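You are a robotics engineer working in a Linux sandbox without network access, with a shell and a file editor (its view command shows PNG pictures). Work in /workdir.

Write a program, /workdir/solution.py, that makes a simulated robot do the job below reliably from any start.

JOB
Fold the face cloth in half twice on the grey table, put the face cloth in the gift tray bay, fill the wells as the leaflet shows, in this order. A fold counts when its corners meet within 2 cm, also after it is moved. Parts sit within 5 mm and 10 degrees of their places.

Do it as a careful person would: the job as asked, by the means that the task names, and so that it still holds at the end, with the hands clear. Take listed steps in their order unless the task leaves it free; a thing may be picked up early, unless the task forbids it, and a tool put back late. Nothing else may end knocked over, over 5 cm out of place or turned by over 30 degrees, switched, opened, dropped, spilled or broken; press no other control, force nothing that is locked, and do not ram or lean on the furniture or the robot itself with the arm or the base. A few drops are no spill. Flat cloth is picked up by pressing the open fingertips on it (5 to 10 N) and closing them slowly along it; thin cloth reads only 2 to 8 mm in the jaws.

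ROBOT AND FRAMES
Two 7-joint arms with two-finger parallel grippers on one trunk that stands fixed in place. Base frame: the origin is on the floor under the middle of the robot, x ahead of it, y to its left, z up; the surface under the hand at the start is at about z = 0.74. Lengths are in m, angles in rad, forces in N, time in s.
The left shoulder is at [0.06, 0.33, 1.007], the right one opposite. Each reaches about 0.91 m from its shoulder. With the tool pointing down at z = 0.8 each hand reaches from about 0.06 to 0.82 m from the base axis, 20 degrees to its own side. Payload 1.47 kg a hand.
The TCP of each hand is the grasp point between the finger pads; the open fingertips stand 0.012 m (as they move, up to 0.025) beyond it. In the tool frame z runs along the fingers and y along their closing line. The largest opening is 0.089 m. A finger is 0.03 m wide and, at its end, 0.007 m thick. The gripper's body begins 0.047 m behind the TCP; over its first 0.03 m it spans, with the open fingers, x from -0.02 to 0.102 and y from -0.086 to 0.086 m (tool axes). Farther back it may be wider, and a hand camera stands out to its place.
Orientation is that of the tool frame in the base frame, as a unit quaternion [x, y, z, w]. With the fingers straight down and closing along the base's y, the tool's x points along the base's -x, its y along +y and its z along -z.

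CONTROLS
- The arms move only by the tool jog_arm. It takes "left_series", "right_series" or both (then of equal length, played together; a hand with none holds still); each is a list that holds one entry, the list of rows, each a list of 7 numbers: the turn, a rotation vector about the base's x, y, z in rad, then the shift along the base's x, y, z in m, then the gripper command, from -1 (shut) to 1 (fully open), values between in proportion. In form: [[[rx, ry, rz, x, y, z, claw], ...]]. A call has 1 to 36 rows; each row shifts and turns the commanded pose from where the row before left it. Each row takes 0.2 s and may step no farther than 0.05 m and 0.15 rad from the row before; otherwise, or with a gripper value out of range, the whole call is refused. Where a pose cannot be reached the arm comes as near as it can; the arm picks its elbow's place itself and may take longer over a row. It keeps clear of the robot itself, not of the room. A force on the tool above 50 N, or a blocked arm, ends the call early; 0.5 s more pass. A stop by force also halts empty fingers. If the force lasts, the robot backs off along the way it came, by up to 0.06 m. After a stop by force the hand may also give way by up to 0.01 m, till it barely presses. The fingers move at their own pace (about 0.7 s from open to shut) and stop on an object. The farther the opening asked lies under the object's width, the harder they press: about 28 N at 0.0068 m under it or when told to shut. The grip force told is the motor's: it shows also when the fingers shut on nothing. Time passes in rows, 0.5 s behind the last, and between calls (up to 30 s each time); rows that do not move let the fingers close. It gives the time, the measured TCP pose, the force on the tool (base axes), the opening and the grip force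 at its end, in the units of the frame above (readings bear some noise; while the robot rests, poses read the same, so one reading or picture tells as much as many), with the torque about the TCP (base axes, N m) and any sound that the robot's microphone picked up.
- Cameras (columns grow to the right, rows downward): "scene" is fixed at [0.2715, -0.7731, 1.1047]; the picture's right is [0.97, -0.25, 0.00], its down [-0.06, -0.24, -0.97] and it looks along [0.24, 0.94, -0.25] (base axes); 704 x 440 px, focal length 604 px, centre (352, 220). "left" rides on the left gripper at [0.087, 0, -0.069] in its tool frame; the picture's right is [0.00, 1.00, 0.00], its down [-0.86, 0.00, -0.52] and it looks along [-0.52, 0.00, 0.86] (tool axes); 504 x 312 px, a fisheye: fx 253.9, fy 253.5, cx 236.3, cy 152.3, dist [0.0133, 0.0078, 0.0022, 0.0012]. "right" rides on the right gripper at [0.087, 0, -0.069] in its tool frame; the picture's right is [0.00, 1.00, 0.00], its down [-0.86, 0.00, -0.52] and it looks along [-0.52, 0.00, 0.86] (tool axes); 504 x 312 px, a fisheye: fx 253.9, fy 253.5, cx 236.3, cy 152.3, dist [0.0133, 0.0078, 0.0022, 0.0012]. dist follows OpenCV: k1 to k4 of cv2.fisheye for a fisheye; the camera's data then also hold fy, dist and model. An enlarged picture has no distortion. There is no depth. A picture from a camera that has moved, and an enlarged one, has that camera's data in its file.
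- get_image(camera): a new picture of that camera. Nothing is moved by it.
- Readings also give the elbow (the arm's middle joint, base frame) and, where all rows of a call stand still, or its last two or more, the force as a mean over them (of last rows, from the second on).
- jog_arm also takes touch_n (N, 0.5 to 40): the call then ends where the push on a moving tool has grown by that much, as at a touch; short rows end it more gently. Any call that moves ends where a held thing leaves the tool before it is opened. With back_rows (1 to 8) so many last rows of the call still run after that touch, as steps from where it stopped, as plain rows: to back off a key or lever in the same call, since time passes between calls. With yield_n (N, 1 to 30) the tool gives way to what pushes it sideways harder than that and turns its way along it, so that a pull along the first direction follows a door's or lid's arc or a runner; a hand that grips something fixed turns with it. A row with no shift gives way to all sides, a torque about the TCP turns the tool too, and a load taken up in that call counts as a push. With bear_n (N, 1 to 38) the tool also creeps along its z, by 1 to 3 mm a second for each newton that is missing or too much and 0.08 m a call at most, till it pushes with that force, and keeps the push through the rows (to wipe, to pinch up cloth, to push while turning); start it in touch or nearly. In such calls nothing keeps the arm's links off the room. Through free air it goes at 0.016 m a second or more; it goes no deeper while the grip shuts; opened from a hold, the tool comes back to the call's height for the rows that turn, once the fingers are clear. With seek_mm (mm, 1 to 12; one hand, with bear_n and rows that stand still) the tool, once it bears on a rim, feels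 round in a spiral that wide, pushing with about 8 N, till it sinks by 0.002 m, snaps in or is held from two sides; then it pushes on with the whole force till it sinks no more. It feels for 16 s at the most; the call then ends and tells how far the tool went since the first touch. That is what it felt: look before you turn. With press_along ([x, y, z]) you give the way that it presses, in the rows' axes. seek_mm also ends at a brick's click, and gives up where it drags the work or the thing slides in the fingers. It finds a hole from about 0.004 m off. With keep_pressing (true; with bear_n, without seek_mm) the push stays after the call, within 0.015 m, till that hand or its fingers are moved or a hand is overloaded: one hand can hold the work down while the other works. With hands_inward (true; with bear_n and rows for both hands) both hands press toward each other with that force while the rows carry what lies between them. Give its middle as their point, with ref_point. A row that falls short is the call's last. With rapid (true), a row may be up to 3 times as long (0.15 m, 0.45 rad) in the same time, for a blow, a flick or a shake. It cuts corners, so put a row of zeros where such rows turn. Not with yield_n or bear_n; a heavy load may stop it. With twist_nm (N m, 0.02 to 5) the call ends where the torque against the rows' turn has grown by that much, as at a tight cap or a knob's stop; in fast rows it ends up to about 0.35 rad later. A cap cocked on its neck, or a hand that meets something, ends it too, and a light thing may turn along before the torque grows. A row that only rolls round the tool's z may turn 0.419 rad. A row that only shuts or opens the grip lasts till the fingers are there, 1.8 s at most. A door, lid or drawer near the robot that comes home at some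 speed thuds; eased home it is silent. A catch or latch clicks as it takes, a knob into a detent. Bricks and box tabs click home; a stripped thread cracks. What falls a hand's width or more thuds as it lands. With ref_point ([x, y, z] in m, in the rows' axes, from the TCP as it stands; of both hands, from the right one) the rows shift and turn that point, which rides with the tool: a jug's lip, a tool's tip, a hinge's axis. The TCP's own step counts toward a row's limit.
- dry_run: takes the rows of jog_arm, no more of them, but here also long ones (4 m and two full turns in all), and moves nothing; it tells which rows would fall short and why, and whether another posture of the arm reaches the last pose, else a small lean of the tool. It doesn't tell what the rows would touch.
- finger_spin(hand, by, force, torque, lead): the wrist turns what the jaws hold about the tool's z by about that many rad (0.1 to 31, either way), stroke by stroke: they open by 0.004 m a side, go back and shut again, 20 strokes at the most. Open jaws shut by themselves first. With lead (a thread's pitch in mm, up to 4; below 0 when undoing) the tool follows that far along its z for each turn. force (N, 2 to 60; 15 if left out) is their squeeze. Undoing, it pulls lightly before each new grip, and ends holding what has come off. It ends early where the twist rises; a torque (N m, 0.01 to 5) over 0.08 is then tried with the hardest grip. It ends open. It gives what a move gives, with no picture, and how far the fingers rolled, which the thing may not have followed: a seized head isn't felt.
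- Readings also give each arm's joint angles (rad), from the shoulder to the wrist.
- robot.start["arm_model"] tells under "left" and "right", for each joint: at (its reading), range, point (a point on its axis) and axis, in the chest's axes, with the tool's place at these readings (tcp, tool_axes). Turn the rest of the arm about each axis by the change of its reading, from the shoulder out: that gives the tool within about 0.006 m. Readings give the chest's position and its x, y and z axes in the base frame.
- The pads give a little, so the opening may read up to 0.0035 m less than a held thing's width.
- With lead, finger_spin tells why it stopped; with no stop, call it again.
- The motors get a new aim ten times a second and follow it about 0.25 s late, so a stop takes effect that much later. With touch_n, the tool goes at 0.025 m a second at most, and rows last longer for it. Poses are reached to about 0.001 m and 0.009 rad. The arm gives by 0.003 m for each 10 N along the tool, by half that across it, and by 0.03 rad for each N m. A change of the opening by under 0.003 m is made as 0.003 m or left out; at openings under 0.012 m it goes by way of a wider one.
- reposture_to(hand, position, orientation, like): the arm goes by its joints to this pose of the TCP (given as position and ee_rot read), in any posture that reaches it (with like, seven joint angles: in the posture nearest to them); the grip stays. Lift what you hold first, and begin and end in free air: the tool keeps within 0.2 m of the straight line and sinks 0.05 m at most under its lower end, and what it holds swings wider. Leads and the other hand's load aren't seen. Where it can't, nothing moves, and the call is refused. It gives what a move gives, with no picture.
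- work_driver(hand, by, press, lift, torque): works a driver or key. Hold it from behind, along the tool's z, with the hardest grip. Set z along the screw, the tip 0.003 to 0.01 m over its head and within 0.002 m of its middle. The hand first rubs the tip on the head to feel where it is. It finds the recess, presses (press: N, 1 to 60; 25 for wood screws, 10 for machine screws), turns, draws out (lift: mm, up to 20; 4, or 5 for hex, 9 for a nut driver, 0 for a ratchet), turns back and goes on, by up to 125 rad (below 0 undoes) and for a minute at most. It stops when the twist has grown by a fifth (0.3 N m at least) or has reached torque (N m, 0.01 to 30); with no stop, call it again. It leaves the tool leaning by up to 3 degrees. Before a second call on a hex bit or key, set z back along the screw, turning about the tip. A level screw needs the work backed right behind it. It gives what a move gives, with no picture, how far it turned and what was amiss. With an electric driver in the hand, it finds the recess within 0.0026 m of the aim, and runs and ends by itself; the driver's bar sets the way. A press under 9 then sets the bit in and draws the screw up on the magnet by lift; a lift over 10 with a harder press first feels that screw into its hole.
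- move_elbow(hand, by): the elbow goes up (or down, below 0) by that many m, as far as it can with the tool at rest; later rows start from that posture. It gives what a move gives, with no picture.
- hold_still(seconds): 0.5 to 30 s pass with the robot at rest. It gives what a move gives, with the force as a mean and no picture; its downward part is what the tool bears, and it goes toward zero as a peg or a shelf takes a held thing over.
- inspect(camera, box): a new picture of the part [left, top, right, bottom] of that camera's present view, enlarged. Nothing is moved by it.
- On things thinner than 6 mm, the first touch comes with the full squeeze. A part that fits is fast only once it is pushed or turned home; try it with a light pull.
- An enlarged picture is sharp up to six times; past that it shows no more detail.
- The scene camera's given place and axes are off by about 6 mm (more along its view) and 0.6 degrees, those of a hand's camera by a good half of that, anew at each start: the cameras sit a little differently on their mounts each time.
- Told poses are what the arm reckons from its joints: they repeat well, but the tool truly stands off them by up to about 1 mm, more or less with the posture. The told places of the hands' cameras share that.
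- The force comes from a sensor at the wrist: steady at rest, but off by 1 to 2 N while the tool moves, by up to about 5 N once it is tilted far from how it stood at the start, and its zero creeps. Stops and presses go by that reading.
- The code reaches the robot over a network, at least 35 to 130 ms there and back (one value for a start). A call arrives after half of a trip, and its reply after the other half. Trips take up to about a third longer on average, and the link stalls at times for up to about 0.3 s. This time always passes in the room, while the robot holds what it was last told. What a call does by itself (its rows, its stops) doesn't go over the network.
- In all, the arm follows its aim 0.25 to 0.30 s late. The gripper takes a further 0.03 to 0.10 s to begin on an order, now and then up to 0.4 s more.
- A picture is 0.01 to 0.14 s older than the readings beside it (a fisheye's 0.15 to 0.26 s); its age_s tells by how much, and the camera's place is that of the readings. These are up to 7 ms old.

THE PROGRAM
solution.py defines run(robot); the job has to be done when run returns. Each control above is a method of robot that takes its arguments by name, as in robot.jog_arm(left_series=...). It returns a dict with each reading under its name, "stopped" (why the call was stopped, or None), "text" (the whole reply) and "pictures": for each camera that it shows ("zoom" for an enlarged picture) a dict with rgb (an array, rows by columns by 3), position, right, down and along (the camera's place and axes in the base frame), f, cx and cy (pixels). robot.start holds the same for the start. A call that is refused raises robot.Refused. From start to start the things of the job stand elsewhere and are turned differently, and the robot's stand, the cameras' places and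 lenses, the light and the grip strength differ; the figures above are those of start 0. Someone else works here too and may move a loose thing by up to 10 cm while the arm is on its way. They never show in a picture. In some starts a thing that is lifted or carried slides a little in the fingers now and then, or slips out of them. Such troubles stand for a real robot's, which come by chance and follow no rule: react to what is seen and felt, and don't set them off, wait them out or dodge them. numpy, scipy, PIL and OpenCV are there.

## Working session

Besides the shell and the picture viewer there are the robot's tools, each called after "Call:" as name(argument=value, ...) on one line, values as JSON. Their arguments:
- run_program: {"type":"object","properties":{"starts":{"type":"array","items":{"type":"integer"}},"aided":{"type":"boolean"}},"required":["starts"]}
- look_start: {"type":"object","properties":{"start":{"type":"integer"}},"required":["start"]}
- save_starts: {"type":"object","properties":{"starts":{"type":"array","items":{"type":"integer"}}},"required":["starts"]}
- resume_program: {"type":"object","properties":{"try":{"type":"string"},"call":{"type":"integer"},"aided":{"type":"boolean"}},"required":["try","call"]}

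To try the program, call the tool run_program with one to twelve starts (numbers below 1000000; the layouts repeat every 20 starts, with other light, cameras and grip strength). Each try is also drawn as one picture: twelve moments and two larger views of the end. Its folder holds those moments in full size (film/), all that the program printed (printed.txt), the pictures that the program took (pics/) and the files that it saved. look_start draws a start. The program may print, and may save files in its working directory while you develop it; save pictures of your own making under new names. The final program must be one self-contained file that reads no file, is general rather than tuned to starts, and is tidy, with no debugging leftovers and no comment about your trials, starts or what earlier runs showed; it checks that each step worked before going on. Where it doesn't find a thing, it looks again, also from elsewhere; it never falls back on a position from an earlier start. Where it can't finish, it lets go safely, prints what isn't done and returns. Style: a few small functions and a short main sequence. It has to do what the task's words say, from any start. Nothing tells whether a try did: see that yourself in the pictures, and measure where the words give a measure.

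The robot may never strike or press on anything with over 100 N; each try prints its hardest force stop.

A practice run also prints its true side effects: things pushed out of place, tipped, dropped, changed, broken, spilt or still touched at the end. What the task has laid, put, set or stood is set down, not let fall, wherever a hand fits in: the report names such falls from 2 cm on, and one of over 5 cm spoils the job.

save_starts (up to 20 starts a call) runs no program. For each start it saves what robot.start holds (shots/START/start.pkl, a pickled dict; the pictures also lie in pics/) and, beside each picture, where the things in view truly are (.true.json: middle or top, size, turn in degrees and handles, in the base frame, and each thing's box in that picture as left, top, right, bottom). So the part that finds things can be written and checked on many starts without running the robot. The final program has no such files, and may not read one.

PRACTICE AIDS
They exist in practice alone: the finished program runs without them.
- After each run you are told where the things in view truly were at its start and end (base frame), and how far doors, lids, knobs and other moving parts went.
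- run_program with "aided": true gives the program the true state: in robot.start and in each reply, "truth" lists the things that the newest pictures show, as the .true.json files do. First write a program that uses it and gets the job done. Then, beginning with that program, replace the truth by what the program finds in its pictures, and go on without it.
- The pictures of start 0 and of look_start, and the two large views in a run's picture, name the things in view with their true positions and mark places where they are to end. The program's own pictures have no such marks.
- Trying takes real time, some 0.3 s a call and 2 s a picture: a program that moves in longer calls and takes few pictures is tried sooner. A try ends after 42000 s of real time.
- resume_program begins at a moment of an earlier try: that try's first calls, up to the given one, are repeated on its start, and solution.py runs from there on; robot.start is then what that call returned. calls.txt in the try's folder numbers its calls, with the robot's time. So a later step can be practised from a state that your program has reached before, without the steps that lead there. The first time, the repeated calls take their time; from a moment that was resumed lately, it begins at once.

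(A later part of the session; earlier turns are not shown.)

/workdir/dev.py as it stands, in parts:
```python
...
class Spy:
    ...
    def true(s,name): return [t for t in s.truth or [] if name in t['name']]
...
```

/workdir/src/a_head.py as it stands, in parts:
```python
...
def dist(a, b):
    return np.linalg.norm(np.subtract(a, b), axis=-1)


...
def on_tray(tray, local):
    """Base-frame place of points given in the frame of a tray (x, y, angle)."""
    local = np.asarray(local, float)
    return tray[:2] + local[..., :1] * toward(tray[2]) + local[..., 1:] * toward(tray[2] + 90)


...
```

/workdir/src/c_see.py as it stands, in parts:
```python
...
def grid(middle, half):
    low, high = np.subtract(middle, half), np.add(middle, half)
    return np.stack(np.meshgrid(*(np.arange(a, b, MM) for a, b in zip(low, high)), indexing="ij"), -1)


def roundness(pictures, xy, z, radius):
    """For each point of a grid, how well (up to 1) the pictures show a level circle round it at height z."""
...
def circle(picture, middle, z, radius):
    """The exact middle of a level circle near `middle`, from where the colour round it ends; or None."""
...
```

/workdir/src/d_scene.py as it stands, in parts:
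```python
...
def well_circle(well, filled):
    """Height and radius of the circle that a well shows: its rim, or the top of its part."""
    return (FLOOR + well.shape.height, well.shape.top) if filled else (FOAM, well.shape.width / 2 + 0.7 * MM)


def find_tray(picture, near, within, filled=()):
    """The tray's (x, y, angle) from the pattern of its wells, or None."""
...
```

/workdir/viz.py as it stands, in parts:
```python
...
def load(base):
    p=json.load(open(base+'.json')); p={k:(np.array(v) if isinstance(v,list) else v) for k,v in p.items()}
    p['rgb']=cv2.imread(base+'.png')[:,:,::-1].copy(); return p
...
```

```bash
cd /workdir && head -c 7000 runs/014_start0/log.txt; echo ------; head -c 3500 runs/014_start1/log.txt
```

```text
7 t=11.5 search_tray () -> [ 0.626  -0.0585  0.    ]
23 t=34.4 front_edge ((dict,dict,dict,dict,dict,dict,dict),[ 0.6275 -0.0618 -0.4491]) -> 0.3361
tray [ 0.6275 -0.0618 -0.4491] mount {'left': array([ 0.0011, -0.0013, -0.0006,  0.0029,  0.0029,  0.0033]), 'right': array([ 0.0022,  0.0001, -0.0042, -0.0004,  0.0016,  0.0079])} parts [('yellow', '[0.4491 0.1122]'), ('orange', '[0.3921 0.0372]'), ('blue', '[ 0.4061 -0.0468]'), ('red', '[0.3741 0.1632]'), ('green', '[ 0.4911 -0.0478]'), ('purple', '[ 0.4291 -0.1278]'), ('balm', '[0.4751 0.0412]'), ('balm', '[ 0.3481 -0.0218]'), ('balm', '[0.4931 0.1782]'), ('vial', '[ 0.3671 -0.1318]')]
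23 t=34.4 best_facing ((red,[0.3741 0.1632]),0,0.0520) -> 0
25 t=39.7 sight_part ((red,[0.3741 0.1632]),0,0) -> [0.3728 0.1608]
28 t=43.8 pick ((red,[0.3741 0.1632]),0) -> [ 0.0006 -0.      0.0398]
30 t=46.7 sight_well ((red,(0.0380,0.0250,0.0178,0.0105),(-0.0600,0.0275))) -> None
33 t=53.0 set_down (red,[ 0.0006 -0.      0.0398],[0.3661 0.1642]) -> None
39 t=60.9 search_tray (()) -> [ 0.628  -0.0595  0.    ]
45 t=69.4 best_facing ((red,[0.3671 0.1635]),0,0.0520) -> 0
47 t=72.0 sight_part ((red,[0.3671 0.1635]),0,0) -> [0.3676 0.1593]
51 t=78.2 pick ((red,[0.3671 0.1635]),0) -> None
57 t=85.0 search_tray (()) -> [ 0.631  -0.0615  0.    ]
63 t=93.0 best_facing ((red,[0.4031 0.2455]),0,0.0520) -> -10
65 t=95.8 sight_part ((red,[0.4031 0.2455]),-10,0) -> [0.4024 0.2425]
68 t=99.8 pick ((red,[0.4031 0.2455]),0) -> [-0.     -0.      0.0385]
70 t=103.2 sight_well ((red,(0.0380,0.0250,0.0178,0.0105),(-0.0600,0.0275))) -> None
73 t=109.2 set_down (red,[-0.     -0.      0.0385],[0.3661 0.1405]) -> None
79 t=116.8 search_tray (()) -> [ 0.631  -0.0605  0.    ]
85 t=125.4 best_facing ((red,[0.3671 0.1405]),0,0.0520) -> 0
87 t=128.5 sight_part ((red,[0.3671 0.1405]),0,0) -> [0.3666 0.1359]
90 t=133.4 pick ((red,[0.3671 0.1405]),0) -> [-0.0001  0.      0.0388]
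92 t=136.1 sight_well ((red,(0.0380,0.0250,0.0178,0.0105),(-0.0600,0.0275))) -> None
95 t=142.1 set_down (red,[-0.0001  0.      0.0388],[0.3661 0.1375]) -> None
101 t=149.2 search_tray (()) -> [ 0.631  -0.0605  0.    ]
107 t=157.7 best_facing ((orange,[0.3921 0.0375]),0,0.0520) -> 0
109 t=160.2 sight_part ((orange,[0.3921 0.0375]),0,0) -> [0.393  0.0324]
112 t=164.8 pick ((orange,[0.3921 0.0375]),0) -> [-0.0003  0.      0.0384]
114 t=167.4 sight_well ((orange,(0.0380,0.0250,0.0178,0.0105),(0.0000,0.0275))) -> [ 0.6283 -0.0355]
118 t=189.5 insert ([-0.0003  0.      0.0384],[ 0.6283 -0.0355],[[ 1.  0.  0.]
 [ 0. -1.  0.]
 [ 0.  0. -1.]]) -> True
119 t=191.1 best_facing ((yellow,[0.4491 0.1135]),1,0.0520) -> -30
121 t=193.2 sight_part ((yellow,[0.4491 0.1135]),-30,1) -> [0.4491 0.1083]
124 t=197.8 pick ((yellow,[0.4491 0.1135]),1) -> [-0.0006  0.      0.0392]
126 t=200.7 sight_well ((yellow,(0.0380,0.0250,0.0178,0.0105),(0.0600,0.0275))) -> [ 0.6909 -0.0347]
131 t=210.4 insert ([-0.0006  0.      0.0392],[ 0.6909 -0.0347],[[ 0.9995 -0.0262  0.0174]
 [-0.0262 -0.9997 -0.0005]
 [ 0.0175 -0.     -0.9998]]) -> True
132 t=212.1 best_facing ((green,[ 0.4911 -0.0475]),0,0.0520) -> 0
134 t=213.9 sight_part ((green,[ 0.4911 -0.0475]),0,0) -> [ 0.4929 -0.0529]
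137 t=218.4 pick ((green,[ 0.4911 -0.0475]),0) -> [-0.0004  0.      0.0398]
139 t=220.2 sight_well ((green,(0.0380,0.0250,0.0178,0.0105),(-0.0600,-0.0275))) -> None
142 t=225.9 set_down (green,[-0.0004  0.      0.0398],[0.3941 0.0495]) -> None
144 t=227.7 search_tray (((orange,(0.0380,0.0250,0.0178,0.0105),(0.0000,0.0275)),(yellow,(0.0380,0.0250,0.0178,0.0105),(0.0600,0.0275)))) -> [ 0.626  -0.0585  0.    ]
150 t=234.6 best_facing ((green,[0.3941 0.0505]),0,0.0520) -> 0
152 t=237.0 sight_part ((green,[0.3941 0.0505]),0,0) -> [0.3946 0.0455]
155 t=241.8 pick ((green,[0.3941 0.0505]),0) -> [ 0.     -0.      0.0391]
157 t=244.3 sight_well ((green,(0.0380,0.0250,0.0178,0.0105),(-0.0600,-0.0275))) -> None
160 t=249.8 set_down (green,[ 0.     -0.      0.0391],[0.3901 0.0475]) -> None
162 t=251.6 search_tray (((orange,(0.0380,0.0250,0.0178,0.0105),(0.0000,0.0275)),(yellow,(0.0380,0.0250,0.0178,0.0105),(0.0600,0.0275)))) -> [ 0.626  -0.0585  0.    ]
168 t=260.0 best_facing ((green,[0.3891 0.0475]),0,0.0520) -> 0
170 t=262.5 sight_part ((green,[0.3891 0.0475]),0,0) -> [0.3904 0.043 ]
173 t=267.4 pick ((green,[0.3891 0.0475]),0) -> [0.0002 0.     0.0392]
175 t=269.9 sight_well ((green,(0.0380,0.0250,0.0178,0.0105),(-0.0600,-0.0275))) -> None
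178 t=275.6 set_down (green,[0.0002 0.     0.0392],[0.3901 0.0475]) -> None
180 t=277.3 search_tray (((orange,(0.0380,0.0250,0.0178,0.0105),(0.0000,0.0275)),(yellow,(0.0380,0.0250,0.0178,0.0105),(0.0600,0.0275)))) -> [ 0.626  -0.0585  0.    ]
186 t=284.2 best_facing ((green,[0.3891 0.0485]),0,0.0520) -> 0
188 t=286.5 sight_part ((green,[0.3891 0.0485]),0,0) -> [0.3895 0.0427]
191 t=291.1 pick ((green,[0.3891 0.0485]),0) -> [-0.0001  0.      0.0392]
193 t=293.7 sight_well ((green,(0.0380,0.0250,0.0178,0.0105),(-0.0600,-0.0275))) -> None
196 t=299.2 set_down (green,[-0.0001  0.      0.0392],[0.3901 0.0475]) -> None
198 t=300.9 search_tray (((orange,(0.0380,0.0250,0.0178,0.0105),(0.0000,0.0275)),(yellow,(0.0380,0.0250,0.0178,0.0105),(0.0600,0.0275)))) -> [ 0.626  -0.0585  0.    ]
204 t=308.9 best_facing ((blue,[ 0.4051 -0.0465]),0,0.0520) -> 0
206 t=311.3 sight_part ((blue,[ 0.4051 -0.0465]),0,0) -> [ 0.4073 -0.0517]
209 t=316.6 pick ((blue,[ 0.4051 -0.0465]),0) -> [-0.0001  0.      0.0387]
211 t=319.0 sight_well ((blue,(0.0380,0.0250,0.0178,0.0105),(0.0000,-0.0275))) -> [ 0.6259 -0.0889]
216 t=341.6 insert ([-0.0001  0.      0.0387],[ 0.6259 -0.0889],[[ 1.  0.  0.]
 [ 0. -1.  0.]
 [ 0.  0. -1.]]) -> True
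217 t=343.1 best_facing ((purple,[ 0.4281 -0.1285]),0,0.0520) -> 0
219 t=344.7 sight_part ((purple,[ 0.4281 -0.1285]),0,0) -> [ 0.431  -0.1336]
222 t=349.3 pick ((purple,[ 0.4281 -0.1285]),0) -> [0.0002 0.     0.0391]
224 t=352.1 sight_well ((purple,(0.0380,0.0250,0.0178,0.0105),(0.0600,-0.0275))) -> [ 0.6878 -0.0887]
229 t=361.9 insert ([0.0002 0.     0.0391],[ 0.6878 -0.0887],[[ 0.9997 -0.0262  0.    ]
 [-0.0262 -0.9997  0.    ]
 [ 0.      0.     -1.    ]]) -> True
230 t=363.6 best_facing ((vial,[0.4341 0.1815]),0,0.0390) -> 0
232 t=365.8 sight_part ((vial,[0.4341 0.1815]),0,0) -> [0.436  0.1762]
235 t=371.0 pick ((vial,[0.4341 0.1815]),0) -> [0.0005 0.     0.0569]
237 t=374.8 sight_well ((vial,(0.0250,0.0680,0.0085,0.0360),(0.0740,-0.0767))) -> [ 0.6998 -0.1368]
242 t=397.9 insert ([0.0005 0.     0.0569],[ 0.6998 -0.1368],[[ 0.9997 -0.0262  0.    ]
 [-0.0262 -0.9997  0.    ]
 [ 0.      0.     -1.    ]]) -> True
243 t=399.5 best_facing ((vial,[ 0.3661 -0.1325]),0,0.0390) -> 0
245 t=401.9 sight_part ((vial,[ 0.3661 -0.1325]),0,0) -> [ 0.3687 -0.1353]
248 t=406.8 pick ((vial,[ 0.3661 -0.1325]),0) -> [-0.0007  0.      0.0572]
250 t=409.6 sight_well ((vial,(0.0250,0.0680,0.0085,0.0360),(0.0340,-0.0767))) -> [ 0.6599 -0.1316]
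254 t=415.0 insert ([-0.0007  0.      0.0572],[ 0.6599 -0.1316],[[ 0.9997 -0.0262  0.    ]
 [-0.0262 -0.99------
7 t=12.4 search_tray () -> [ 0.721  -0.1575  0.    ]
23 t=33.5 front_edge ((dict,dict,dict,dict,dict,dict,dict),[ 0.7258 -0.1597 -0.1659]) -> 0.4360
tray [ 0.7258 -0.1597 -0.1659] mount {'left': array([ 0.0003,  0.0027, -0.0033, -0.0017,  0.0055, -0.0025]), 'right': array([ 0.0023, -0.0012, -0.0039,  0.0007, -0.0033,  0.0071])} parts [('yellow', '[0.58   0.0323]'), ('red', '[0.57   0.0993]'), ('blue', '[ 0.517  -0.1397]'), ('green', '[ 0.541  -0.0447]'), ('purple', '[0.499  0.1033]'), ('orange', '[ 0.525  -0.2767]'), ('balm', '[ 0.463  -0.0717]'), ('balm', '[ 0.568  -0.1277]'), ('vial', '[ 0.569  -0.2227]'), ('vial', '[ 0.47   -0.2467]')]
23 t=33.5 best_facing ((red,[0.57   0.0993]),0,0.0520) -> -40
25 t=37.6 sight_part ((red,[0.57   0.0993]),-40,0) -> [0.5704 0.1005]
28 t=41.8 pick ((red,[0.57   0.0993]),0) -> [-0.0001 -0.      0.0388]
30 t=44.8 sight_well ((red,(0.0380,0.0250,0.0178,0.0105),(-0.0600,0.0275))) -> None
33 t=50.7 set_down (red,[-0.0001 -0.      0.0388],[0.466  0.0143]) -> None
39 t=57.6 search_tray (()) -> [ 0.726  -0.1595  0.    ]
45 t=65.7 best_facing ((red,[0.465  0.0135]),0,0.0520) -> 0
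47 t=68.3 sight_part ((red,[0.465  0.0135]),0,0) -> [0.465  0.0128]
50 t=72.4 pick ((red,[0.465  0.0135]),0) -> [-0.0006  0.      0.0389]
52 t=75.2 sight_well ((red,(0.0380,0.0250,0.0178,0.0105),(-0.0600,0.0275))) -> None
55 t=81.0 set_down (red,[-0.0006  0.      0.0389],[0.466  0.0145]) -> None
61 t=88.1 search_tray (()) -> [ 0.725  -0.1585  0.    ]
67 t=96.2 best_facing ((red,[0.467  0.0145]),0,0.0520) -> 0
69 t=98.8 sight_part ((red,[0.467  0.0145]),0,0) -> [0.466  0.0131]
72 t=103.5 pick ((red,[0.467  0.0145]),0) -> [-0.0001 -0.      0.0388]
74 t=106.3 sight_well ((red,(0.0380,0.0250,0.0178,0.0105),(-0.0600,0.0275))) -> None
77 t=112.2 set_down (red,[-0.0001 -0.      0.0388],[0.466  0.0155]) -> None
83 t=120.8 search_tray (()) -> [ 0.726  -0.1595  0.    ]
89 t=129.0 best_facing ((red,[0.467  0.0155]),0,0.0520) -> 0
91 t=131.4 sight_part ((red,[0.467  0.0155]),0,0) -> [0.4672 0.0141]
94 t=136.1 pick ((red,[0.467  0.0155]),0) -> [ 0.0002 -0.      0.0388]
96 t=138.8 sight_well ((red,(0.0380,0.0250,0.0178,0.0105),(-0.0600,0.0275))) -> None
99 t=144.8 set_down (red,[ 0.0002 -0.      0.0388],[0.466  0.0145]) -> None
```

View /workdir/runs/014_start0/film.png

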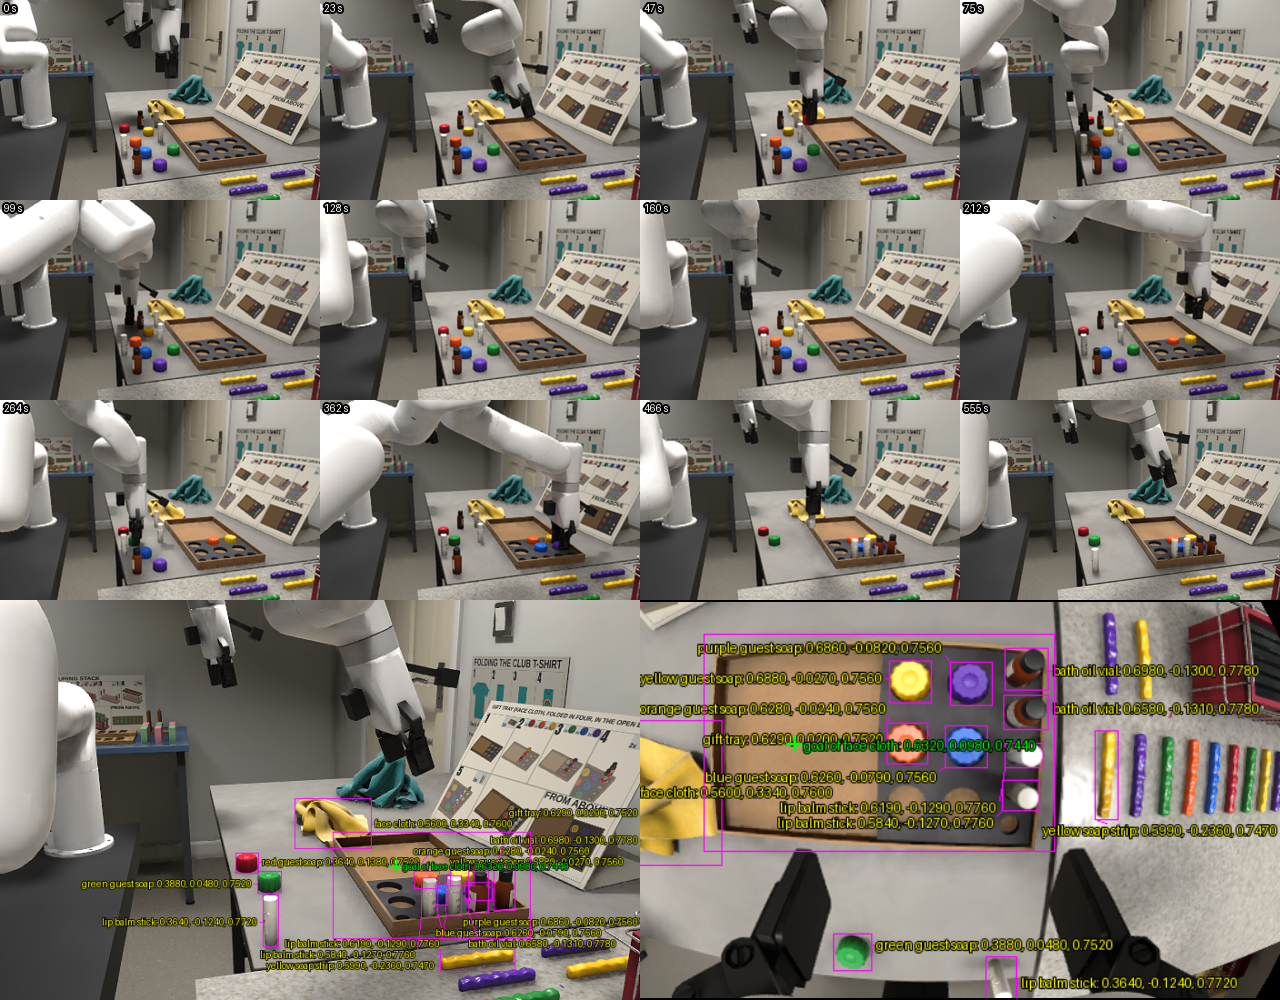

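```bash
cd /workdir && cat mont.py; cat > pp.py <<'E'
"""pp.py cols h run/pic_*.pkl -> v/a.png"""
import sys,pickle,numpy as np,cv2
from PIL import Image
cols,h=int(sys.argv[1]),int(sys.argv[2]); ims=[]
for f in sys.argv[3:]:
    p=pickle.load(open(f,'rb'))[0]; im=np.clip(p['rgb'].astype(np.float32),0,255).astype(np.uint8)
    im=cv2.resize(im,(int(im.shape[1]*h/im.shape[0]),h),interpolation=cv2.INTER_AREA)
    cv2.putText(im,f.split('/')[-2][4:]+' '+f.split('_')[-1][:3],(3,14),0,.5,(255,0,255),1); ims.append(im)
w=max(i.shape[1] for i in ims); rows=(len(ims)+cols-1)//cols
out=np.zeros((rows*h,cols*w,3),np.uint8)
for k,i in enumerate(ims): out[k//cols*h:k//cols*h+h,k%cols*w:k%cols*w+i.shape[1]]=i
Image.fromarray(out).save('v/a.png'); print(out.shape)
E
ls runs/014_start0/ | head -50; cd runs/014_start0; python3 ../../pp.py 3 330 ../014_start0/pic_0{25,30}.pkl ../014_start0/pic_{109,114,126,237}.pkl 2>&1 | tail -1; cd ../..;  python3 pp.py 3 330 runs/014_start0/pic_0{25,30}.pkl runs/014_start0/pic_{109,114,126,237}.pkl; grep -c . runs/014_start0/texts.txt; awk '{s[$2]+=$4; n[$2]++} END{for(k in s)print k,n[k],s[k]}' runs/014_start0/texts.txt
```

```text
import sys,cv2,numpy as np
def montage(ims,cols=3,h=400):
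    ims=[cv2.resize(i,(int(i.shape[1]*h/i.shape[0]),h),interpolation=cv2.INTER_AREA) for i in ims]
    rows=[np.hstack(ims[i:i+cols]) for i in range(0,len(ims),cols)]
    W=max(r.shape[1] for r in rows)
    return np.vstack([np.pad(r,((0,0),(0,W-r.shape[1]),(0,0))) for r in rows])
if __name__=='__main__':
    cols,h=int(sys.argv[1]),int(sys.argv[2]); ims=[]
    for f in sys.argv[3:]:
        im=cv2.imread(f); cv2.putText(im,f.split('/')[-1][:-4],(5,20),0,0.6,(0,0,255),2); ims.append(im)
    cv2.imwrite('/workdir/v/a.png',montage(ims,cols,h))
calls.txt
film
film.png
log.txt
pic_003.pkl
pic_005.pkl
pic_007.pkl
pic_009.pkl
pic_011.pkl
pic_013.pkl
pic_015.pkl
pic_017.pkl
pic_020.pkl
pic_022.pkl
pic_025.pkl
pic_030.pkl
pic_035.pkl
pic_037.pkl
pic_039.pkl
pic_041.pkl
pic_043.pkl
pic_045.pkl
pic_047.pkl
pic_053.pkl
pic_055.pkl
pic_057.pkl
pic_059.pkl
pic_061.pkl
pic_063.pkl
pic_065.pkl
pic_070.pkl
pic_075.pkl
pic_077.pkl
pic_079.pkl
pic_081.pkl
pic_083.pkl
pic_085.pkl
pic_087.pkl
pic_092.pkl
pic_097.pkl
pic_099.pkl
pic_101.pkl
pic_103.pkl
pic_105.pkl
pic_107.pkl
pic_109.pkl
pic_114.pkl
pic_121.pkl
pic_126.pkl
pic_134.pkl
FileNotFoundError: [Errno 2] No such file or directory: 'v/a.png'
(660, 990, 3)
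352
inspect 106 151.2
jog_arm 246 2032.6
```

View /workdir/v/a.png

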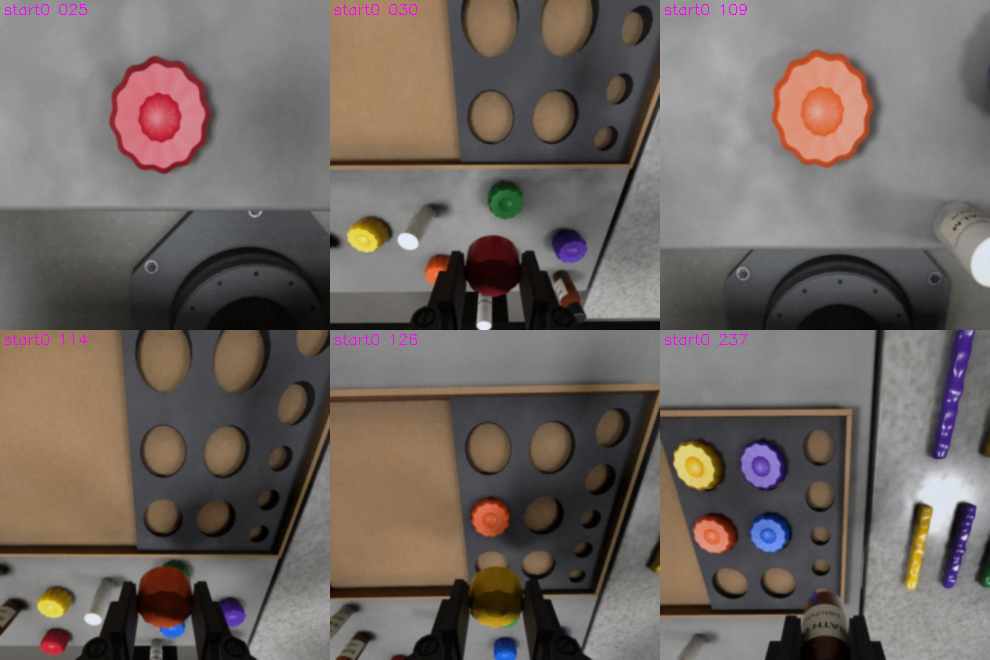

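```bash
cd /workdir && cat > t8.py <<'E'
import sys,glob,pickle,numpy as np,prog as P
np.set_printoptions(suppress=True,linewidth=200,precision=4)
def load(f):
    p,t,now=pickle.load(open(f,'rb')); p['rgb']=p['rgb'].astype(np.float32); return p,t,now
for s in (0,1,6,7,9,12):
    fs=sorted(glob.glob(f'runs/014_start{s}/pic_*.pkl')); fs=[f for f in fs if int(f[-7:-4])<=23]
    print('start',s)
    tr=None
    for f in fs:
        p,t,now=load(f)
        b=[x for x in t if x['name']=='gift tray bay']
        if b: c=b[0].get('top') or b[0].get('centre'); tr=np.array([c[0],c[1]-.1495,0])
    print(tr)
    for f in fs:
        p,t,now=load(f); seen=P.find_tray(p,tr[:2],0.02)
        got=[] if seen is None else [P.circle(p,P.on_tray(seen,w.at),*P.well_circle(w,False)) for w in P.WELLS]
        e=[(g-P.on_tray(tr,w.at))*1000 for g,w in zip(got,P.WELLS) if g is not None]
        print(' ',f[-7:-4],p['hand'],p['rgb'].shape,'f %.0f'%p['f'],seen,len(e),np.mean(e,0) if e else '',np.std(e,0) if e else '', p.get('age_s'))
E
python3 t8.py; python3 pp.py 4 300 runs/014_start0/pic_0{03,05,07,09,11,13,15,17,20,22}.pkl
```

```text
start 0
[ 0.626  -0.0585  0.    ]
  003 right (504, 504, 3) f 330 [ 0.628 -0.056  0.   ] 11 [1.4667 2.1303] [0.2823 0.3187] 0.185
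  005 right (504, 504, 3) f 330 [ 0.626 -0.054  0.   ] 11 [0.4153 4.6311] [0.6664 0.8828] 0.19
  007 right (504, 504, 3) f 331 [ 0.627 -0.059  0.   ] 8 [1.2132 0.3868] [0.2604 0.205 ] 0.19
  009 right (504, 504, 3) f 314 [ 0.623 -0.054  0.   ] 5 [-1.4815  4.407 ] [0.5266 0.9018] 0.192
  011 right (504, 504, 3) f 314 [ 0.625 -0.062  0.   ] 11 [-0.9635 -3.5434] [0.5014 0.3577] 0.189
  013 right (504, 504, 3) f 314 [ 0.622 -0.06   0.   ] 11 [-3.494  -1.3329] [0.9983 0.5793] 0.18
  015 right (504, 504, 3) f 373 [ 0.627 -0.058  0.   ] 11 [1.1389 0.3164] [0.7939 0.723 ] 0.172
  017 right (504, 504, 3) f 531 [ 0.625 -0.062  0.   ] 11 [-1.4703 -3.3418] [0.5762 0.535 ] 0.18
  020 left (504, 504, 3) f 329 None 0   0.238
  022 left (504, 504, 3) f 329 [ 0.624 -0.058  0.   ] 11 [-1.02   0.597] [0.3421 0.3189] 0.247
start 1
[ 0.726  -0.1585  0.    ]
  003 right (504, 504, 3) f 331 [ 0.723 -0.156  0.   ] 11 [-2.771   2.2229] [0.6737 0.6486] 0.165
  005 right (504, 504, 3) f 331 [  0.724  -0.155 180.   ] 7 [ 9.0373 25.9676] [94.5904 74.29  ] 0.165
  007 right (504, 504, 3) f 329 [ 0.72  -0.158  0.   ] 11 [-5.0597  0.8313] [0.7722 0.7605] 0.158
  009 right (504, 504, 3) f 314 [ 0.723 -0.154  0.   ] 4 [-2.3307  3.5254] [0.3137 0.2946] 0.161
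  011 right (504, 504, 3) f 313 [ 0.727 -0.159  0.   ] 11 [ 0.9957 -0.49  ] [0.5221 0.581 ] 0.172
  013 right (504, 504, 3) f 316 [ 0.722 -0.16   0.   ] 11 [-3.1262 -1.5197] [0.6259 0.5766] 0.157
  015 right (504, 504, 3) f 371 [ 0.724 -0.157  0.   ] 11 [-2.0459  1.1871] [0.8597 0.7853] 0.182
  017 right (504, 504, 3) f 531 [ 0.724 -0.161  0.   ] 11 [-1.68   -2.5481] [0.6548 0.714 ] 0.181
  020 left (504, 504, 3) f 330 None 0   0.19
  022 left (504, 504, 3) f 331 [ 0.727 -0.157  0.   ] 11 [1.8002 1.5653] [0.5242 0.7022] 0.188
start 6
[ 0.726  -0.0585  0.    ]
  003 right (504, 504, 3) f 331 [ 0.723 -0.066  0.   ] 11 [-2.0515 -6.342 ] [0.4108 0.2914] 0.191
  005 right (504, 504, 3) f 330 [ 0.724 -0.066  0.   ] 11 [-1.5023 -6.7564] [0.1666 0.2505] 0.203
  007 right (504, 504, 3) f 331 [ 0.723 -0.067  0.   ] 8 [-2.2666 -7.5474] [0.4117 0.3946] 0.195
  009 right (504, 504, 3) f 314 [ 0.724 -0.064  0.   ] 4 [-1.8007 -6.4449] [0.1205 0.1079] 0.201
  011 right (504, 504, 3) f 314 [ 0.726 -0.055  0.   ] 11 [0.9372 3.6236] [0.4393 0.4359] 0.196
  013 right (504, 504, 3) f 313 [ 0.731 -0.061  0.   ] 11 [ 4.999  -3.1519] [0.2193 0.1571] 0.195
  015 right (504, 504, 3) f 373 [ 0.723 -0.063  0.   ] 11 [-2.548  -3.9908] [0.7038 0.5926] 0.193
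  017 right (504, 504, 3) f 532 [ 0.731 -0.061  0.   ] 11 [ 5.1779 -1.98  ] [0.2253 0.3924] 0.212
  020 left (504, 504, 3) f 329 None 0   0.223
  022 left (504, 504, 3) f 331 [ 0.73  -0.063  0.   ] 11 [ 4.817  -4.7419] [1.1816 0.8408] 0.218
start 7
[ 0.626  -0.1085  0.    ]
  003 right (504, 504, 3) f 330 [ 0.62  -0.114  0.   ] 11 [-5.2798 -4.9891] [0.8685 0.8279] 0.254
  005 right (504, 504, 3) f 331 [ 0.618 -0.111  0.   ] 11 [-7.4757 -2.3072] [1.0632 0.891 ] 0.235
  007 right (504, 504, 3) f 330 [ 0.622 -0.119  0.   ] 11 [ -3.8451 -10.6115] [1.2043 1.4327] 0.238
  009 right (504, 504, 3) f 314 [ 0.616 -0.112  0.   ] 5 [-9.0488 -3.2583] [0.6272 0.8306] 0.247
  011 right (504, 504, 3) f 314 [ 0.626 -0.108  0.   ] 11 [0.8871 0.5159] [0.8225 1.001 ] 0.236
  013 right (504, 504, 3) f 314 [ 0.626 -0.117  0.   ] 11 [ 0.3246 -8.1946] [1.0141 0.9929] 0.243
  015 right (504, 504, 3) f 373 [ 0.621 -0.111  0.   ] 11 [-5.1895 -2.8274] [1.6124 1.4012] 0.23
  017 right (504, 504, 3) f 529 [ 0.63  -0.114  0.   ] 11 [ 4.0018 -6.1413] [0.8324 0.9407] 0.251
  020 left (504, 504, 3) f 330 [ 0.625 -0.111  0.   ] 11 [-0.85   -3.1054] [0.2503 0.3779] 0.25
  022 left (504, 504, 3) f 331 [ 0.629 -0.115  0.   ] 11 [ 2.9313 -5.7848] [0.1585 0.1539] 0.257
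start 9
[ 0.626  -0.1085  0.    ]
  003 right (504, 504, 3) f 330 [ 0.628 -0.111  0.   ] 11 [ 1.597  -2.5131] [0.8099 1.145 ] 0.223
  005 right (504, 504, 3) f 330 [ 0.63  -0.113  0.   ] 11 [ 3.9745 -5.2164] [0.6474 0.5997] 0.197
  007 right (504, 504, 3) f 331 [ 0.625 -0.108  0.   ] 11 [-0.0663  0.6672] [0.5679 0.4003] 0.224
  009 right (504, 504, 3) f 314 [ 0.633 -0.111  0.   ] 4 [ 6.5661 -2.7806] [0.4831 0.4618] 0.199
  011 right (504, 504, 3) f 314 [ 0.627 -0.107  0.   ] 11 [2.3913 1.1833] [0.4266 0.575 ] 0.224
  013 right (504, 504, 3) f 314 [ 0.629 -0.107  0.   ] 11 [3.9186 1.1835] [0.6666 0.7123] 0.204
  015 right (504, 504, 3) f 373 [ 0.627 -0.11   0.   ] 11 [ 0.8059 -1.7546] [1.0935 1.0369] 0.201
  017 right (504, 504, 3) f 531 [ 0.63 -0.11  0.  ] 11 [ 3.5631 -1.7823] [0.9022 0.6082] 0.198
  020 left (504, 504, 3) f 331 [ 0.624 -0.105  0.   ] 11 [-1.3439  2.798 ] [0.3068 0.7044] 0.239
  022 left (504, 504, 3) f 331 [ 0.621 -0.11   0.   ] 11 [-4.0977 -1.5229] [0.6895 0.7088] 0.229
start 12
[ 0.626  -0.1585  0.    ]
  003 right (504, 504, 3) f 330 None 0   0.177
  005 right (504, 504, 3) f 330 [  0.625  -0.159 180.   ] 8 [ 9.4771 38.0281] [88.2455 81.2334] 0.194
  007 right (504, 504, 3) f 331 [ 0.622 -0.169  0.   ] 11 [-3.0362 -8.8868] [1.447  1.6292] 0.201
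  009 right (504, 504, 3) f 314 [ 0.622 -0.158  0.   ] 6 [-2.9886 -0.0011] [0.7325 0.6859] 0.18
  011 right (504, 504, 3) f 314 [ 0.624 -0.156  0.   ] 11 [-1.1199  3.4572] [0.9736 1.1675] 0.18
  013 right (504, 504, 3) f 313 [ 0.626 -0.162  0.   ] 11 [ 0.6517 -3.0227] [0.9403 0.9375] 0.19
  015 right (504, 504, 3) f 373 [ 0.627 -0.159  0.   ] 11 [ 0.0074 -0.8195] [1.9685 1.7131] 0.18
  017 right (504, 504, 3) f 531 [ 0.629 -0.163  0.   ] 11 [ 2.8544 -3.5524] [1.5443 1.4136] 0.204
  020 left (504, 504, 3) f 330 None 0   0.2
  022 left (504, 504, 3) f 330 [ 0.631 -0.165  0.   ] 11 [ 5.291  -6.0203] [0.8087 0.5087] 0.187
(900, 1200, 3)
```

View /workdir/v/a.png

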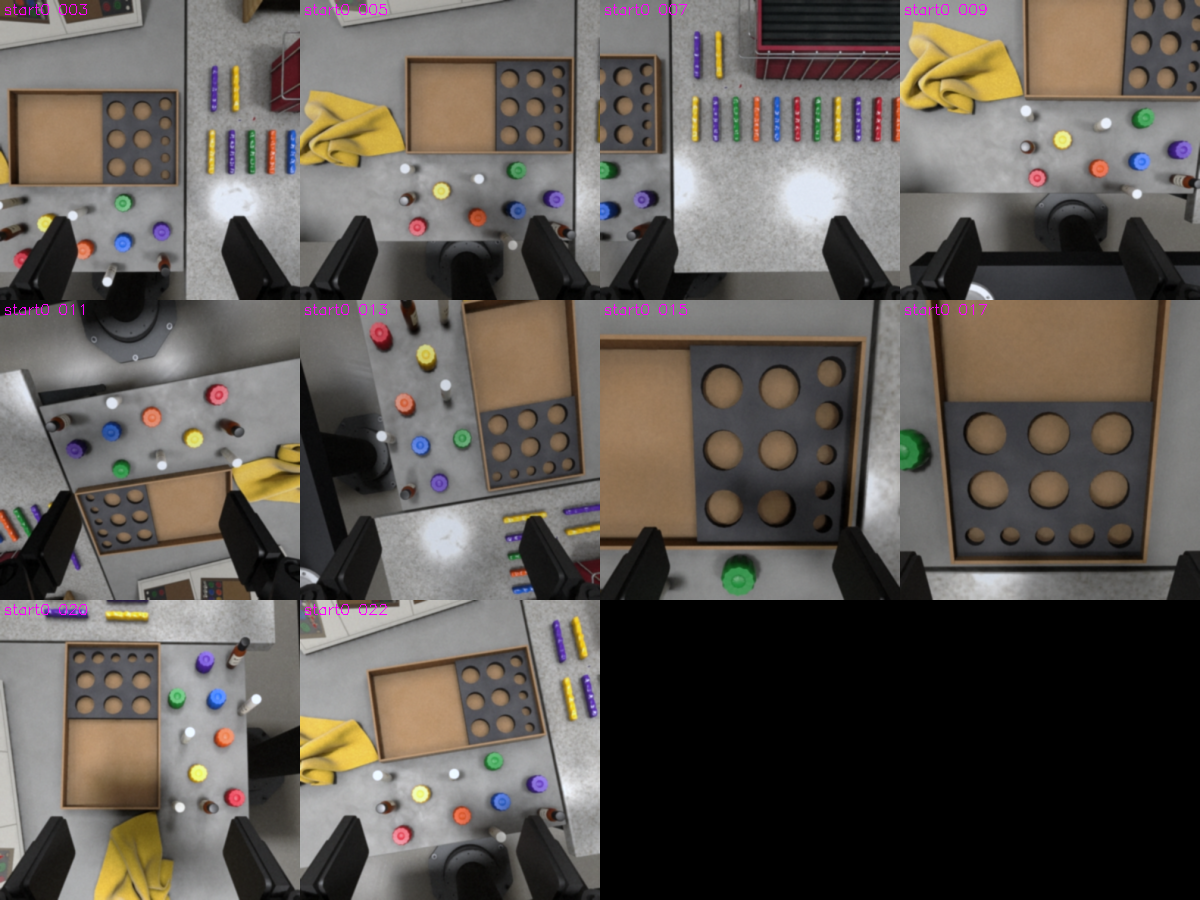

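```bash
cd /workdir && cat > t9.py <<'E'
import sys,glob,pickle,numpy as np,prog as P,cv2
from t8h import *
for s in (0,1,12):
    fs=[f for f in sorted(glob.glob(f'runs/014_start{s}/pic_*.pkl')) if int(f[-7:-4])<=23]
    tr=true_tray(s)
    for f in fs:
        p,t,now=load(f); xy=P.grid(tr[:2],0.14); out=[]
        for w in P.WELLS:
            sc=P.roundness([p],xy,*P.well_circle(w,False)); m=P.dist(xy,P.on_tray(tr,w.at))<0.012
            out.append(sc[m].max())
        print(s,f[-7:-4],np.round(out,2))
E
cat > t8h.py <<'E'
import sys,glob,pickle,numpy as np,prog as P
np.set_printoptions(suppress=True,linewidth=200,precision=4)
def load(f):
    p,t,now=pickle.load(open(f,'rb')); p['rgb']=p['rgb'].astype(np.float32); return p,t,now
def table(s):
    import json
    for f in glob.glob(f'/workdir/shots/{s%20}/**/*scene*.true.json',recursive=True):
        d=json.load(open(f)); d=d if isinstance(d,list) else d.get('things',d)
        for t in d:
            if t['name']=='grey table': return np.array(t.get('top') or t.get('centre'))[:2]
def true_tray(s): return np.r_[table(s)+[-.083,-.3695],0]
E
python3 t9.py
```

```text
0 003 [0.62 0.62 0.62 0.51 0.57 0.6  0.53 0.52 0.46 0.45 0.4 ]
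0 005 [0.64 0.66 0.63 0.67 0.66 0.64 0.57 0.58 0.52 0.53 0.51]
0 007 [0.27 0.24 0.21 0.68 0.69 0.67 0.6  0.62 0.5  0.5  0.51]
0 009 [0.7  0.72 0.42 0.71 0.7  0.45 0.12 0.32 0.32 0.55 0.55]
0 011 [0.65 0.66 0.57 0.66 0.61 0.59 0.48 0.5  0.49 0.51 0.47]
0 013 [0.62 0.65 0.63 0.56 0.61 0.62 0.55 0.54 0.49 0.49 0.45]
0 015 [0.69 0.68 0.69 0.59 0.7  0.69 0.64 0.6  0.6  0.49 0.5 ]
0 017 [0.7  0.71 0.68 0.71 0.71 0.68 0.6  0.62 0.6  0.63 0.59]
0 020 [0.7  0.69 0.67 0.7  0.69 0.69 0.59 0.57 0.53 0.56 0.52]
0 022 [0.67 0.71 0.66 0.69 0.68 0.66 0.58 0.58 0.52 0.53 0.53]
1 003 [0.66 0.7  0.66 0.68 0.68 0.68 0.63 0.6  0.57 0.57 0.55]
1 005 [0.73 0.73 0.71 0.73 0.73 0.73 0.   0.   0.   0.   0.  ]
1 007 [0.71 0.72 0.68 0.69 0.69 0.68 0.62 0.63 0.52 0.51 0.55]
1 009 [0.74 0.75 0.42 0.73 0.73 0.42 0.06 0.31 0.29 0.42 0.6 ]
1 011 [0.72 0.72 0.66 0.72 0.7  0.67 0.59 0.59 0.56 0.58 0.56]
1 013 [0.66 0.7  0.67 0.64 0.66 0.68 0.62 0.61 0.56 0.57 0.54]
1 015 [0.72 0.68 0.7  0.68 0.72 0.72 0.69 0.65 0.63 0.59 0.6 ]
1 017 [0.77 0.77 0.76 0.76 0.76 0.75 0.68 0.69 0.65 0.66 0.65]
1 020 [0.77 0.77 0.75 0.77 0.76 0.74 0.65 0.65 0.58 0.59 0.58]
1 022 [0.73 0.75 0.73 0.74 0.74 0.74 0.66 0.64 0.59 0.62 0.57]
12 003 [0.47 0.56 0.58 0.55 0.57 0.58 0.55 0.53 0.47 0.48 0.39]
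12 005 [0.67 0.67 0.65 0.68 0.67 0.66 0.   0.   0.   0.   0.  ]
12 007 [0.68 0.69 0.62 0.65 0.68 0.66 0.6  0.62 0.5  0.51 0.51]
12 009 [0.71 0.73 0.41 0.72 0.71 0.42 0.15 0.4  0.58 0.59 0.56]
12 011 [0.66 0.68 0.6  0.66 0.64 0.6  0.49 0.51 0.5  0.53 0.48]
12 013 [0.66 0.7  0.67 0.6  0.64 0.65 0.59 0.57 0.5  0.52 0.5 ]
12 015 [0.64 0.61 0.63 0.55 0.66 0.61 0.64 0.63 0.65 0.52 0.52]
12 017 [0.68 0.69 0.69 0.69 0.68 0.67 0.63 0.64 0.64 0.66 0.65]
12 020 [0.69 0.68 0.66 0.69 0.66 0.65 0.52 0.55 0.49 0.51 0.49]
12 022 [0.68 0.71 0.64 0.69 0.67 0.65 0.57 0.58 0.51 0.53 0.52]
```

```bash
cd /workdir && for s in 6 7 9 12; do echo == $s; grep -E "^tray" runs/014_start$s/log.txt | cut -c1-200; grep -E "sight_well|insert|True|False" runs/014_start$s/log.txt | grep -v "None$" | sed -e 's/(0.0[0-9]*,0.0[0-9]*,0.0[0-9]*,0.0[0-9]*),//' -e 's/,\[\[.*//' | grep -v '^ \[' | cut -c1-110 | paste - - ; done; grep -n "seek" runs/014_start7/texts.txt | cut -c1-700 | head -5
```

```text
== 6
tray [ 0.7268 -0.0582  0.3249] mount {'left': array([-0.0012,  0.0003,  0.0071, -0.0028, -0.0002, -0.0039]), 'right': array([-0.004 , -0.0049, -0.0024, -0.009 , -0.0006, -0.0071])} parts [('yellow', '
118 t=168.4 sight_well ((orange,(0.0000,0.0275))) -> [ 0.7279 -0.0317]	122 t=173.6 insert ([-0.0026  0.      0.0406],[ 0.7279 -0.0317]
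234 t=319.8 sight_well ((blue,(0.0000,-0.0275))) -> [ 0.7277 -0.0865]	238 t=324.7 insert ([-0.0019  0.      0.0401],[ 0.7277 -0.0865]
261 t=353.7 sight_well ((purple,(0.0600,-0.0275))) -> [ 0.7886 -0.0869]	265 t=358.7 insert ([-0.0077  0.      0.0423],[ 0.7886 -0.0869]
273 t=371.0 sight_well ((vial,(0.0740,-0.0767))) -> [ 0.8021 -0.1353]	277 t=375.7 insert ([-0.0127  0.      0.059 ],[ 0.8021 -0.1353]
285 t=386.8 sight_well ((vial,(0.0340,-0.0767))) -> [ 0.762  -0.1353]	288 t=391.2 insert ([-0.0064  0.      0.0592],[ 0.762  -0.1353]
296 t=402.7 sight_well ((balm,(-0.0040,-0.0767))) -> [ 0.7246 -0.1355]	300 t=408.3 insert ([-0.0012 -0.      0.0637],[ 0.7246 -0.1355]
308 t=418.3 sight_well ((balm,(-0.0400,-0.0767))) -> [ 0.6885 -0.1356]	313 t=427.5 insert ([-0.0002  0.      0.0632],[ 0.6885 -0.1356]
== 7
tray [ 0.6276 -0.1093  0.2764] mount {'left': array([-0.0017,  0.0014,  0.0032,  0.0013, -0.0031, -0.0018]), 'right': array([-0.0029, -0.0073, -0.0078, -0.008 ,  0.0022, -0.0126])} parts [('yellow', '
118 t=170.4 sight_well ((orange,(0.0000,0.0275))) -> [ 0.6291 -0.0816]	122 t=175.7 insert ([-0.0007 -0.      0.0391],[ 0.6291 -0.0816]
130 t=187.0 sight_well ((yellow,(0.0600,0.0275))) -> [ 0.6896 -0.0815]	134 t=192.4 insert ([-0.0003 -0.      0.0394],[ 0.6896 -0.0815]
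214 t=313.8 sight_well ((blue,(0.0000,-0.0275))) -> [ 0.6296 -0.1371]	218 t=319.2 insert ([0.0006 0.     0.0388],[ 0.6296 -0.1371]
226 t=328.7 sight_well ((purple,(0.0600,-0.0275))) -> [ 0.6893 -0.1369]	230 t=334.1 insert ([0.0007 0.     0.0395],[ 0.6893 -0.1369]
238 t=345.7 sight_well ((vial,(0.0740,-0.0767))) -> [ 0.7025 -0.1861]	242 t=351.4 insert ([-0.0005 -0.      0.0571],[ 0.7025 -0.1861]
282 t=405.0 sight_well ((balm,(-0.0040,-0.0767))) -> [ 0.6252 -0.1861]	286 t=410.6 insert ([-0.0001  0.      0.0639],[ 0.6252 -0.1861]
294 t=421.2 sight_well ((balm,(-0.0400,-0.0767))) -> [ 0.5892 -0.1861]	298 t=426.8 insert ([0.0003 0.     0.0636],[ 0.5892 -0.1861]
== 9
tray [ 0.6282 -0.1088  0.2734] mount {'left': array([-0.0061, -0.0005, -0.0003,  0.0073,  0.0093, -0.0057]), 'right': array([-0.0017, -0.0054,  0.0032, -0.0136,  0.0026,  0.0069])} parts [('yellow', '
114 t=162.6 sight_well ((orange,(0.0000,0.0275))) -> [ 0.629 -0.081]	118 t=168.2 insert ([-0.0008  0.      0.0386],[ 0.629 -0.081]
126 t=178.6 sight_well ((yellow,(0.0600,0.0275))) -> [ 0.6892 -0.0807]	130 t=184.1 insert ([ 0.0001 -0.      0.0387],[ 0.6892 -0.0807]
210 t=297.0 sight_well ((blue,(0.0000,-0.0275))) -> [ 0.6292 -0.1363]	214 t=302.6 insert ([ 0.0001 -0.      0.0381],[ 0.6292 -0.1363]
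261 t=368.1 sight_well ((vial,(0.0740,-0.0767))) -> [ 0.7028 -0.1853]	265 t=373.8 insert ([-0.0002  0.      0.0573],[ 0.7028 -0.1853]
273 t=385.3 sight_well ((vial,(0.0340,-0.0767))) -> [ 0.6628 -0.1855]	277 t=390.9 insert ([-0.0006  0.      0.0565],[ 0.6628 -0.1855]
285 t=402.6 sight_well ((balm,(-0.0040,-0.0767))) -> [ 0.6249 -0.1856]	288 t=407.5 insert ([-0.0001  0.      0.0629],[ 0.6249 -0.1856]
296 t=419.4 sight_well ((balm,(-0.0400,-0.0767))) -> [ 0.5891 -0.1854]	300 t=424.9 insert ([-0.0006  0.      0.0631],[ 0.5891 -0.1854]
== 12
tray [ 0.6283 -0.1609 -0.1373] mount {'left': array([-0.0013,  0.0003,  0.003 , -0.0039, -0.0002, -0.0024]), 'right': array([ 0.0038, -0.0007, -0.0102, -0.0005, -0.0145,  0.0011])} parts [('orange', '
88 t=120.5 sight_well ((orange,(0.0000,0.0275))) -> [ 0.6288 -0.1341]	91 t=125.0 insert ([0.0009 0.     0.0386],[ 0.6288 -0.1341]
99 t=135.7 sight_well ((yellow,(0.0600,0.0275))) -> [ 0.6885 -0.1347]	103 t=141.1 insert ([-0.0006  0.      0.0389],[ 0.6885 -0.1347]
153 t=206.0 sight_well ((blue,(0.0000,-0.0275))) -> [ 0.6284 -0.1898]	157 t=211.2 insert ([-0.0003  0.      0.0391],[ 0.6284 -0.1898]
165 t=222.4 sight_well ((purple,(0.0600,-0.0275))) -> [ 0.6885 -0.1901]	170 t=245.3 insert ([-0.0003  0.      0.039 ],[ 0.6885 -0.1901]
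178 t=257.3 sight_well ((vial,(0.0740,-0.0767))) -> [ 0.7033 -0.2367]	182 t=262.8 insert ([0.0005 0.     0.0573],[ 0.7033 -0.2367]
190 t=274.5 sight_well ((vial,(0.0340,-0.0767))) -> [ 0.6628 -0.2367]	194 t=279.9 insert ([-0.0002 -0.      0.0569],[ 0.6628 -0.2367]
202 t=290.9 sight_well ((balm,(-0.0040,-0.0767))) -> [ 0.6253 -0.2361]	206 t=296.3 insert ([ 0.0001 -0.      0.0629],[ 0.6253 -0.2361]
214 t=307.2 sight_well ((balm,(-0.0400,-0.0767))) -> [ 0.5895 -0.2357]	218 t=312.7 insert ([ 0.0004 -0.      0.063 ],[ 0.5895 -0.2357]
```

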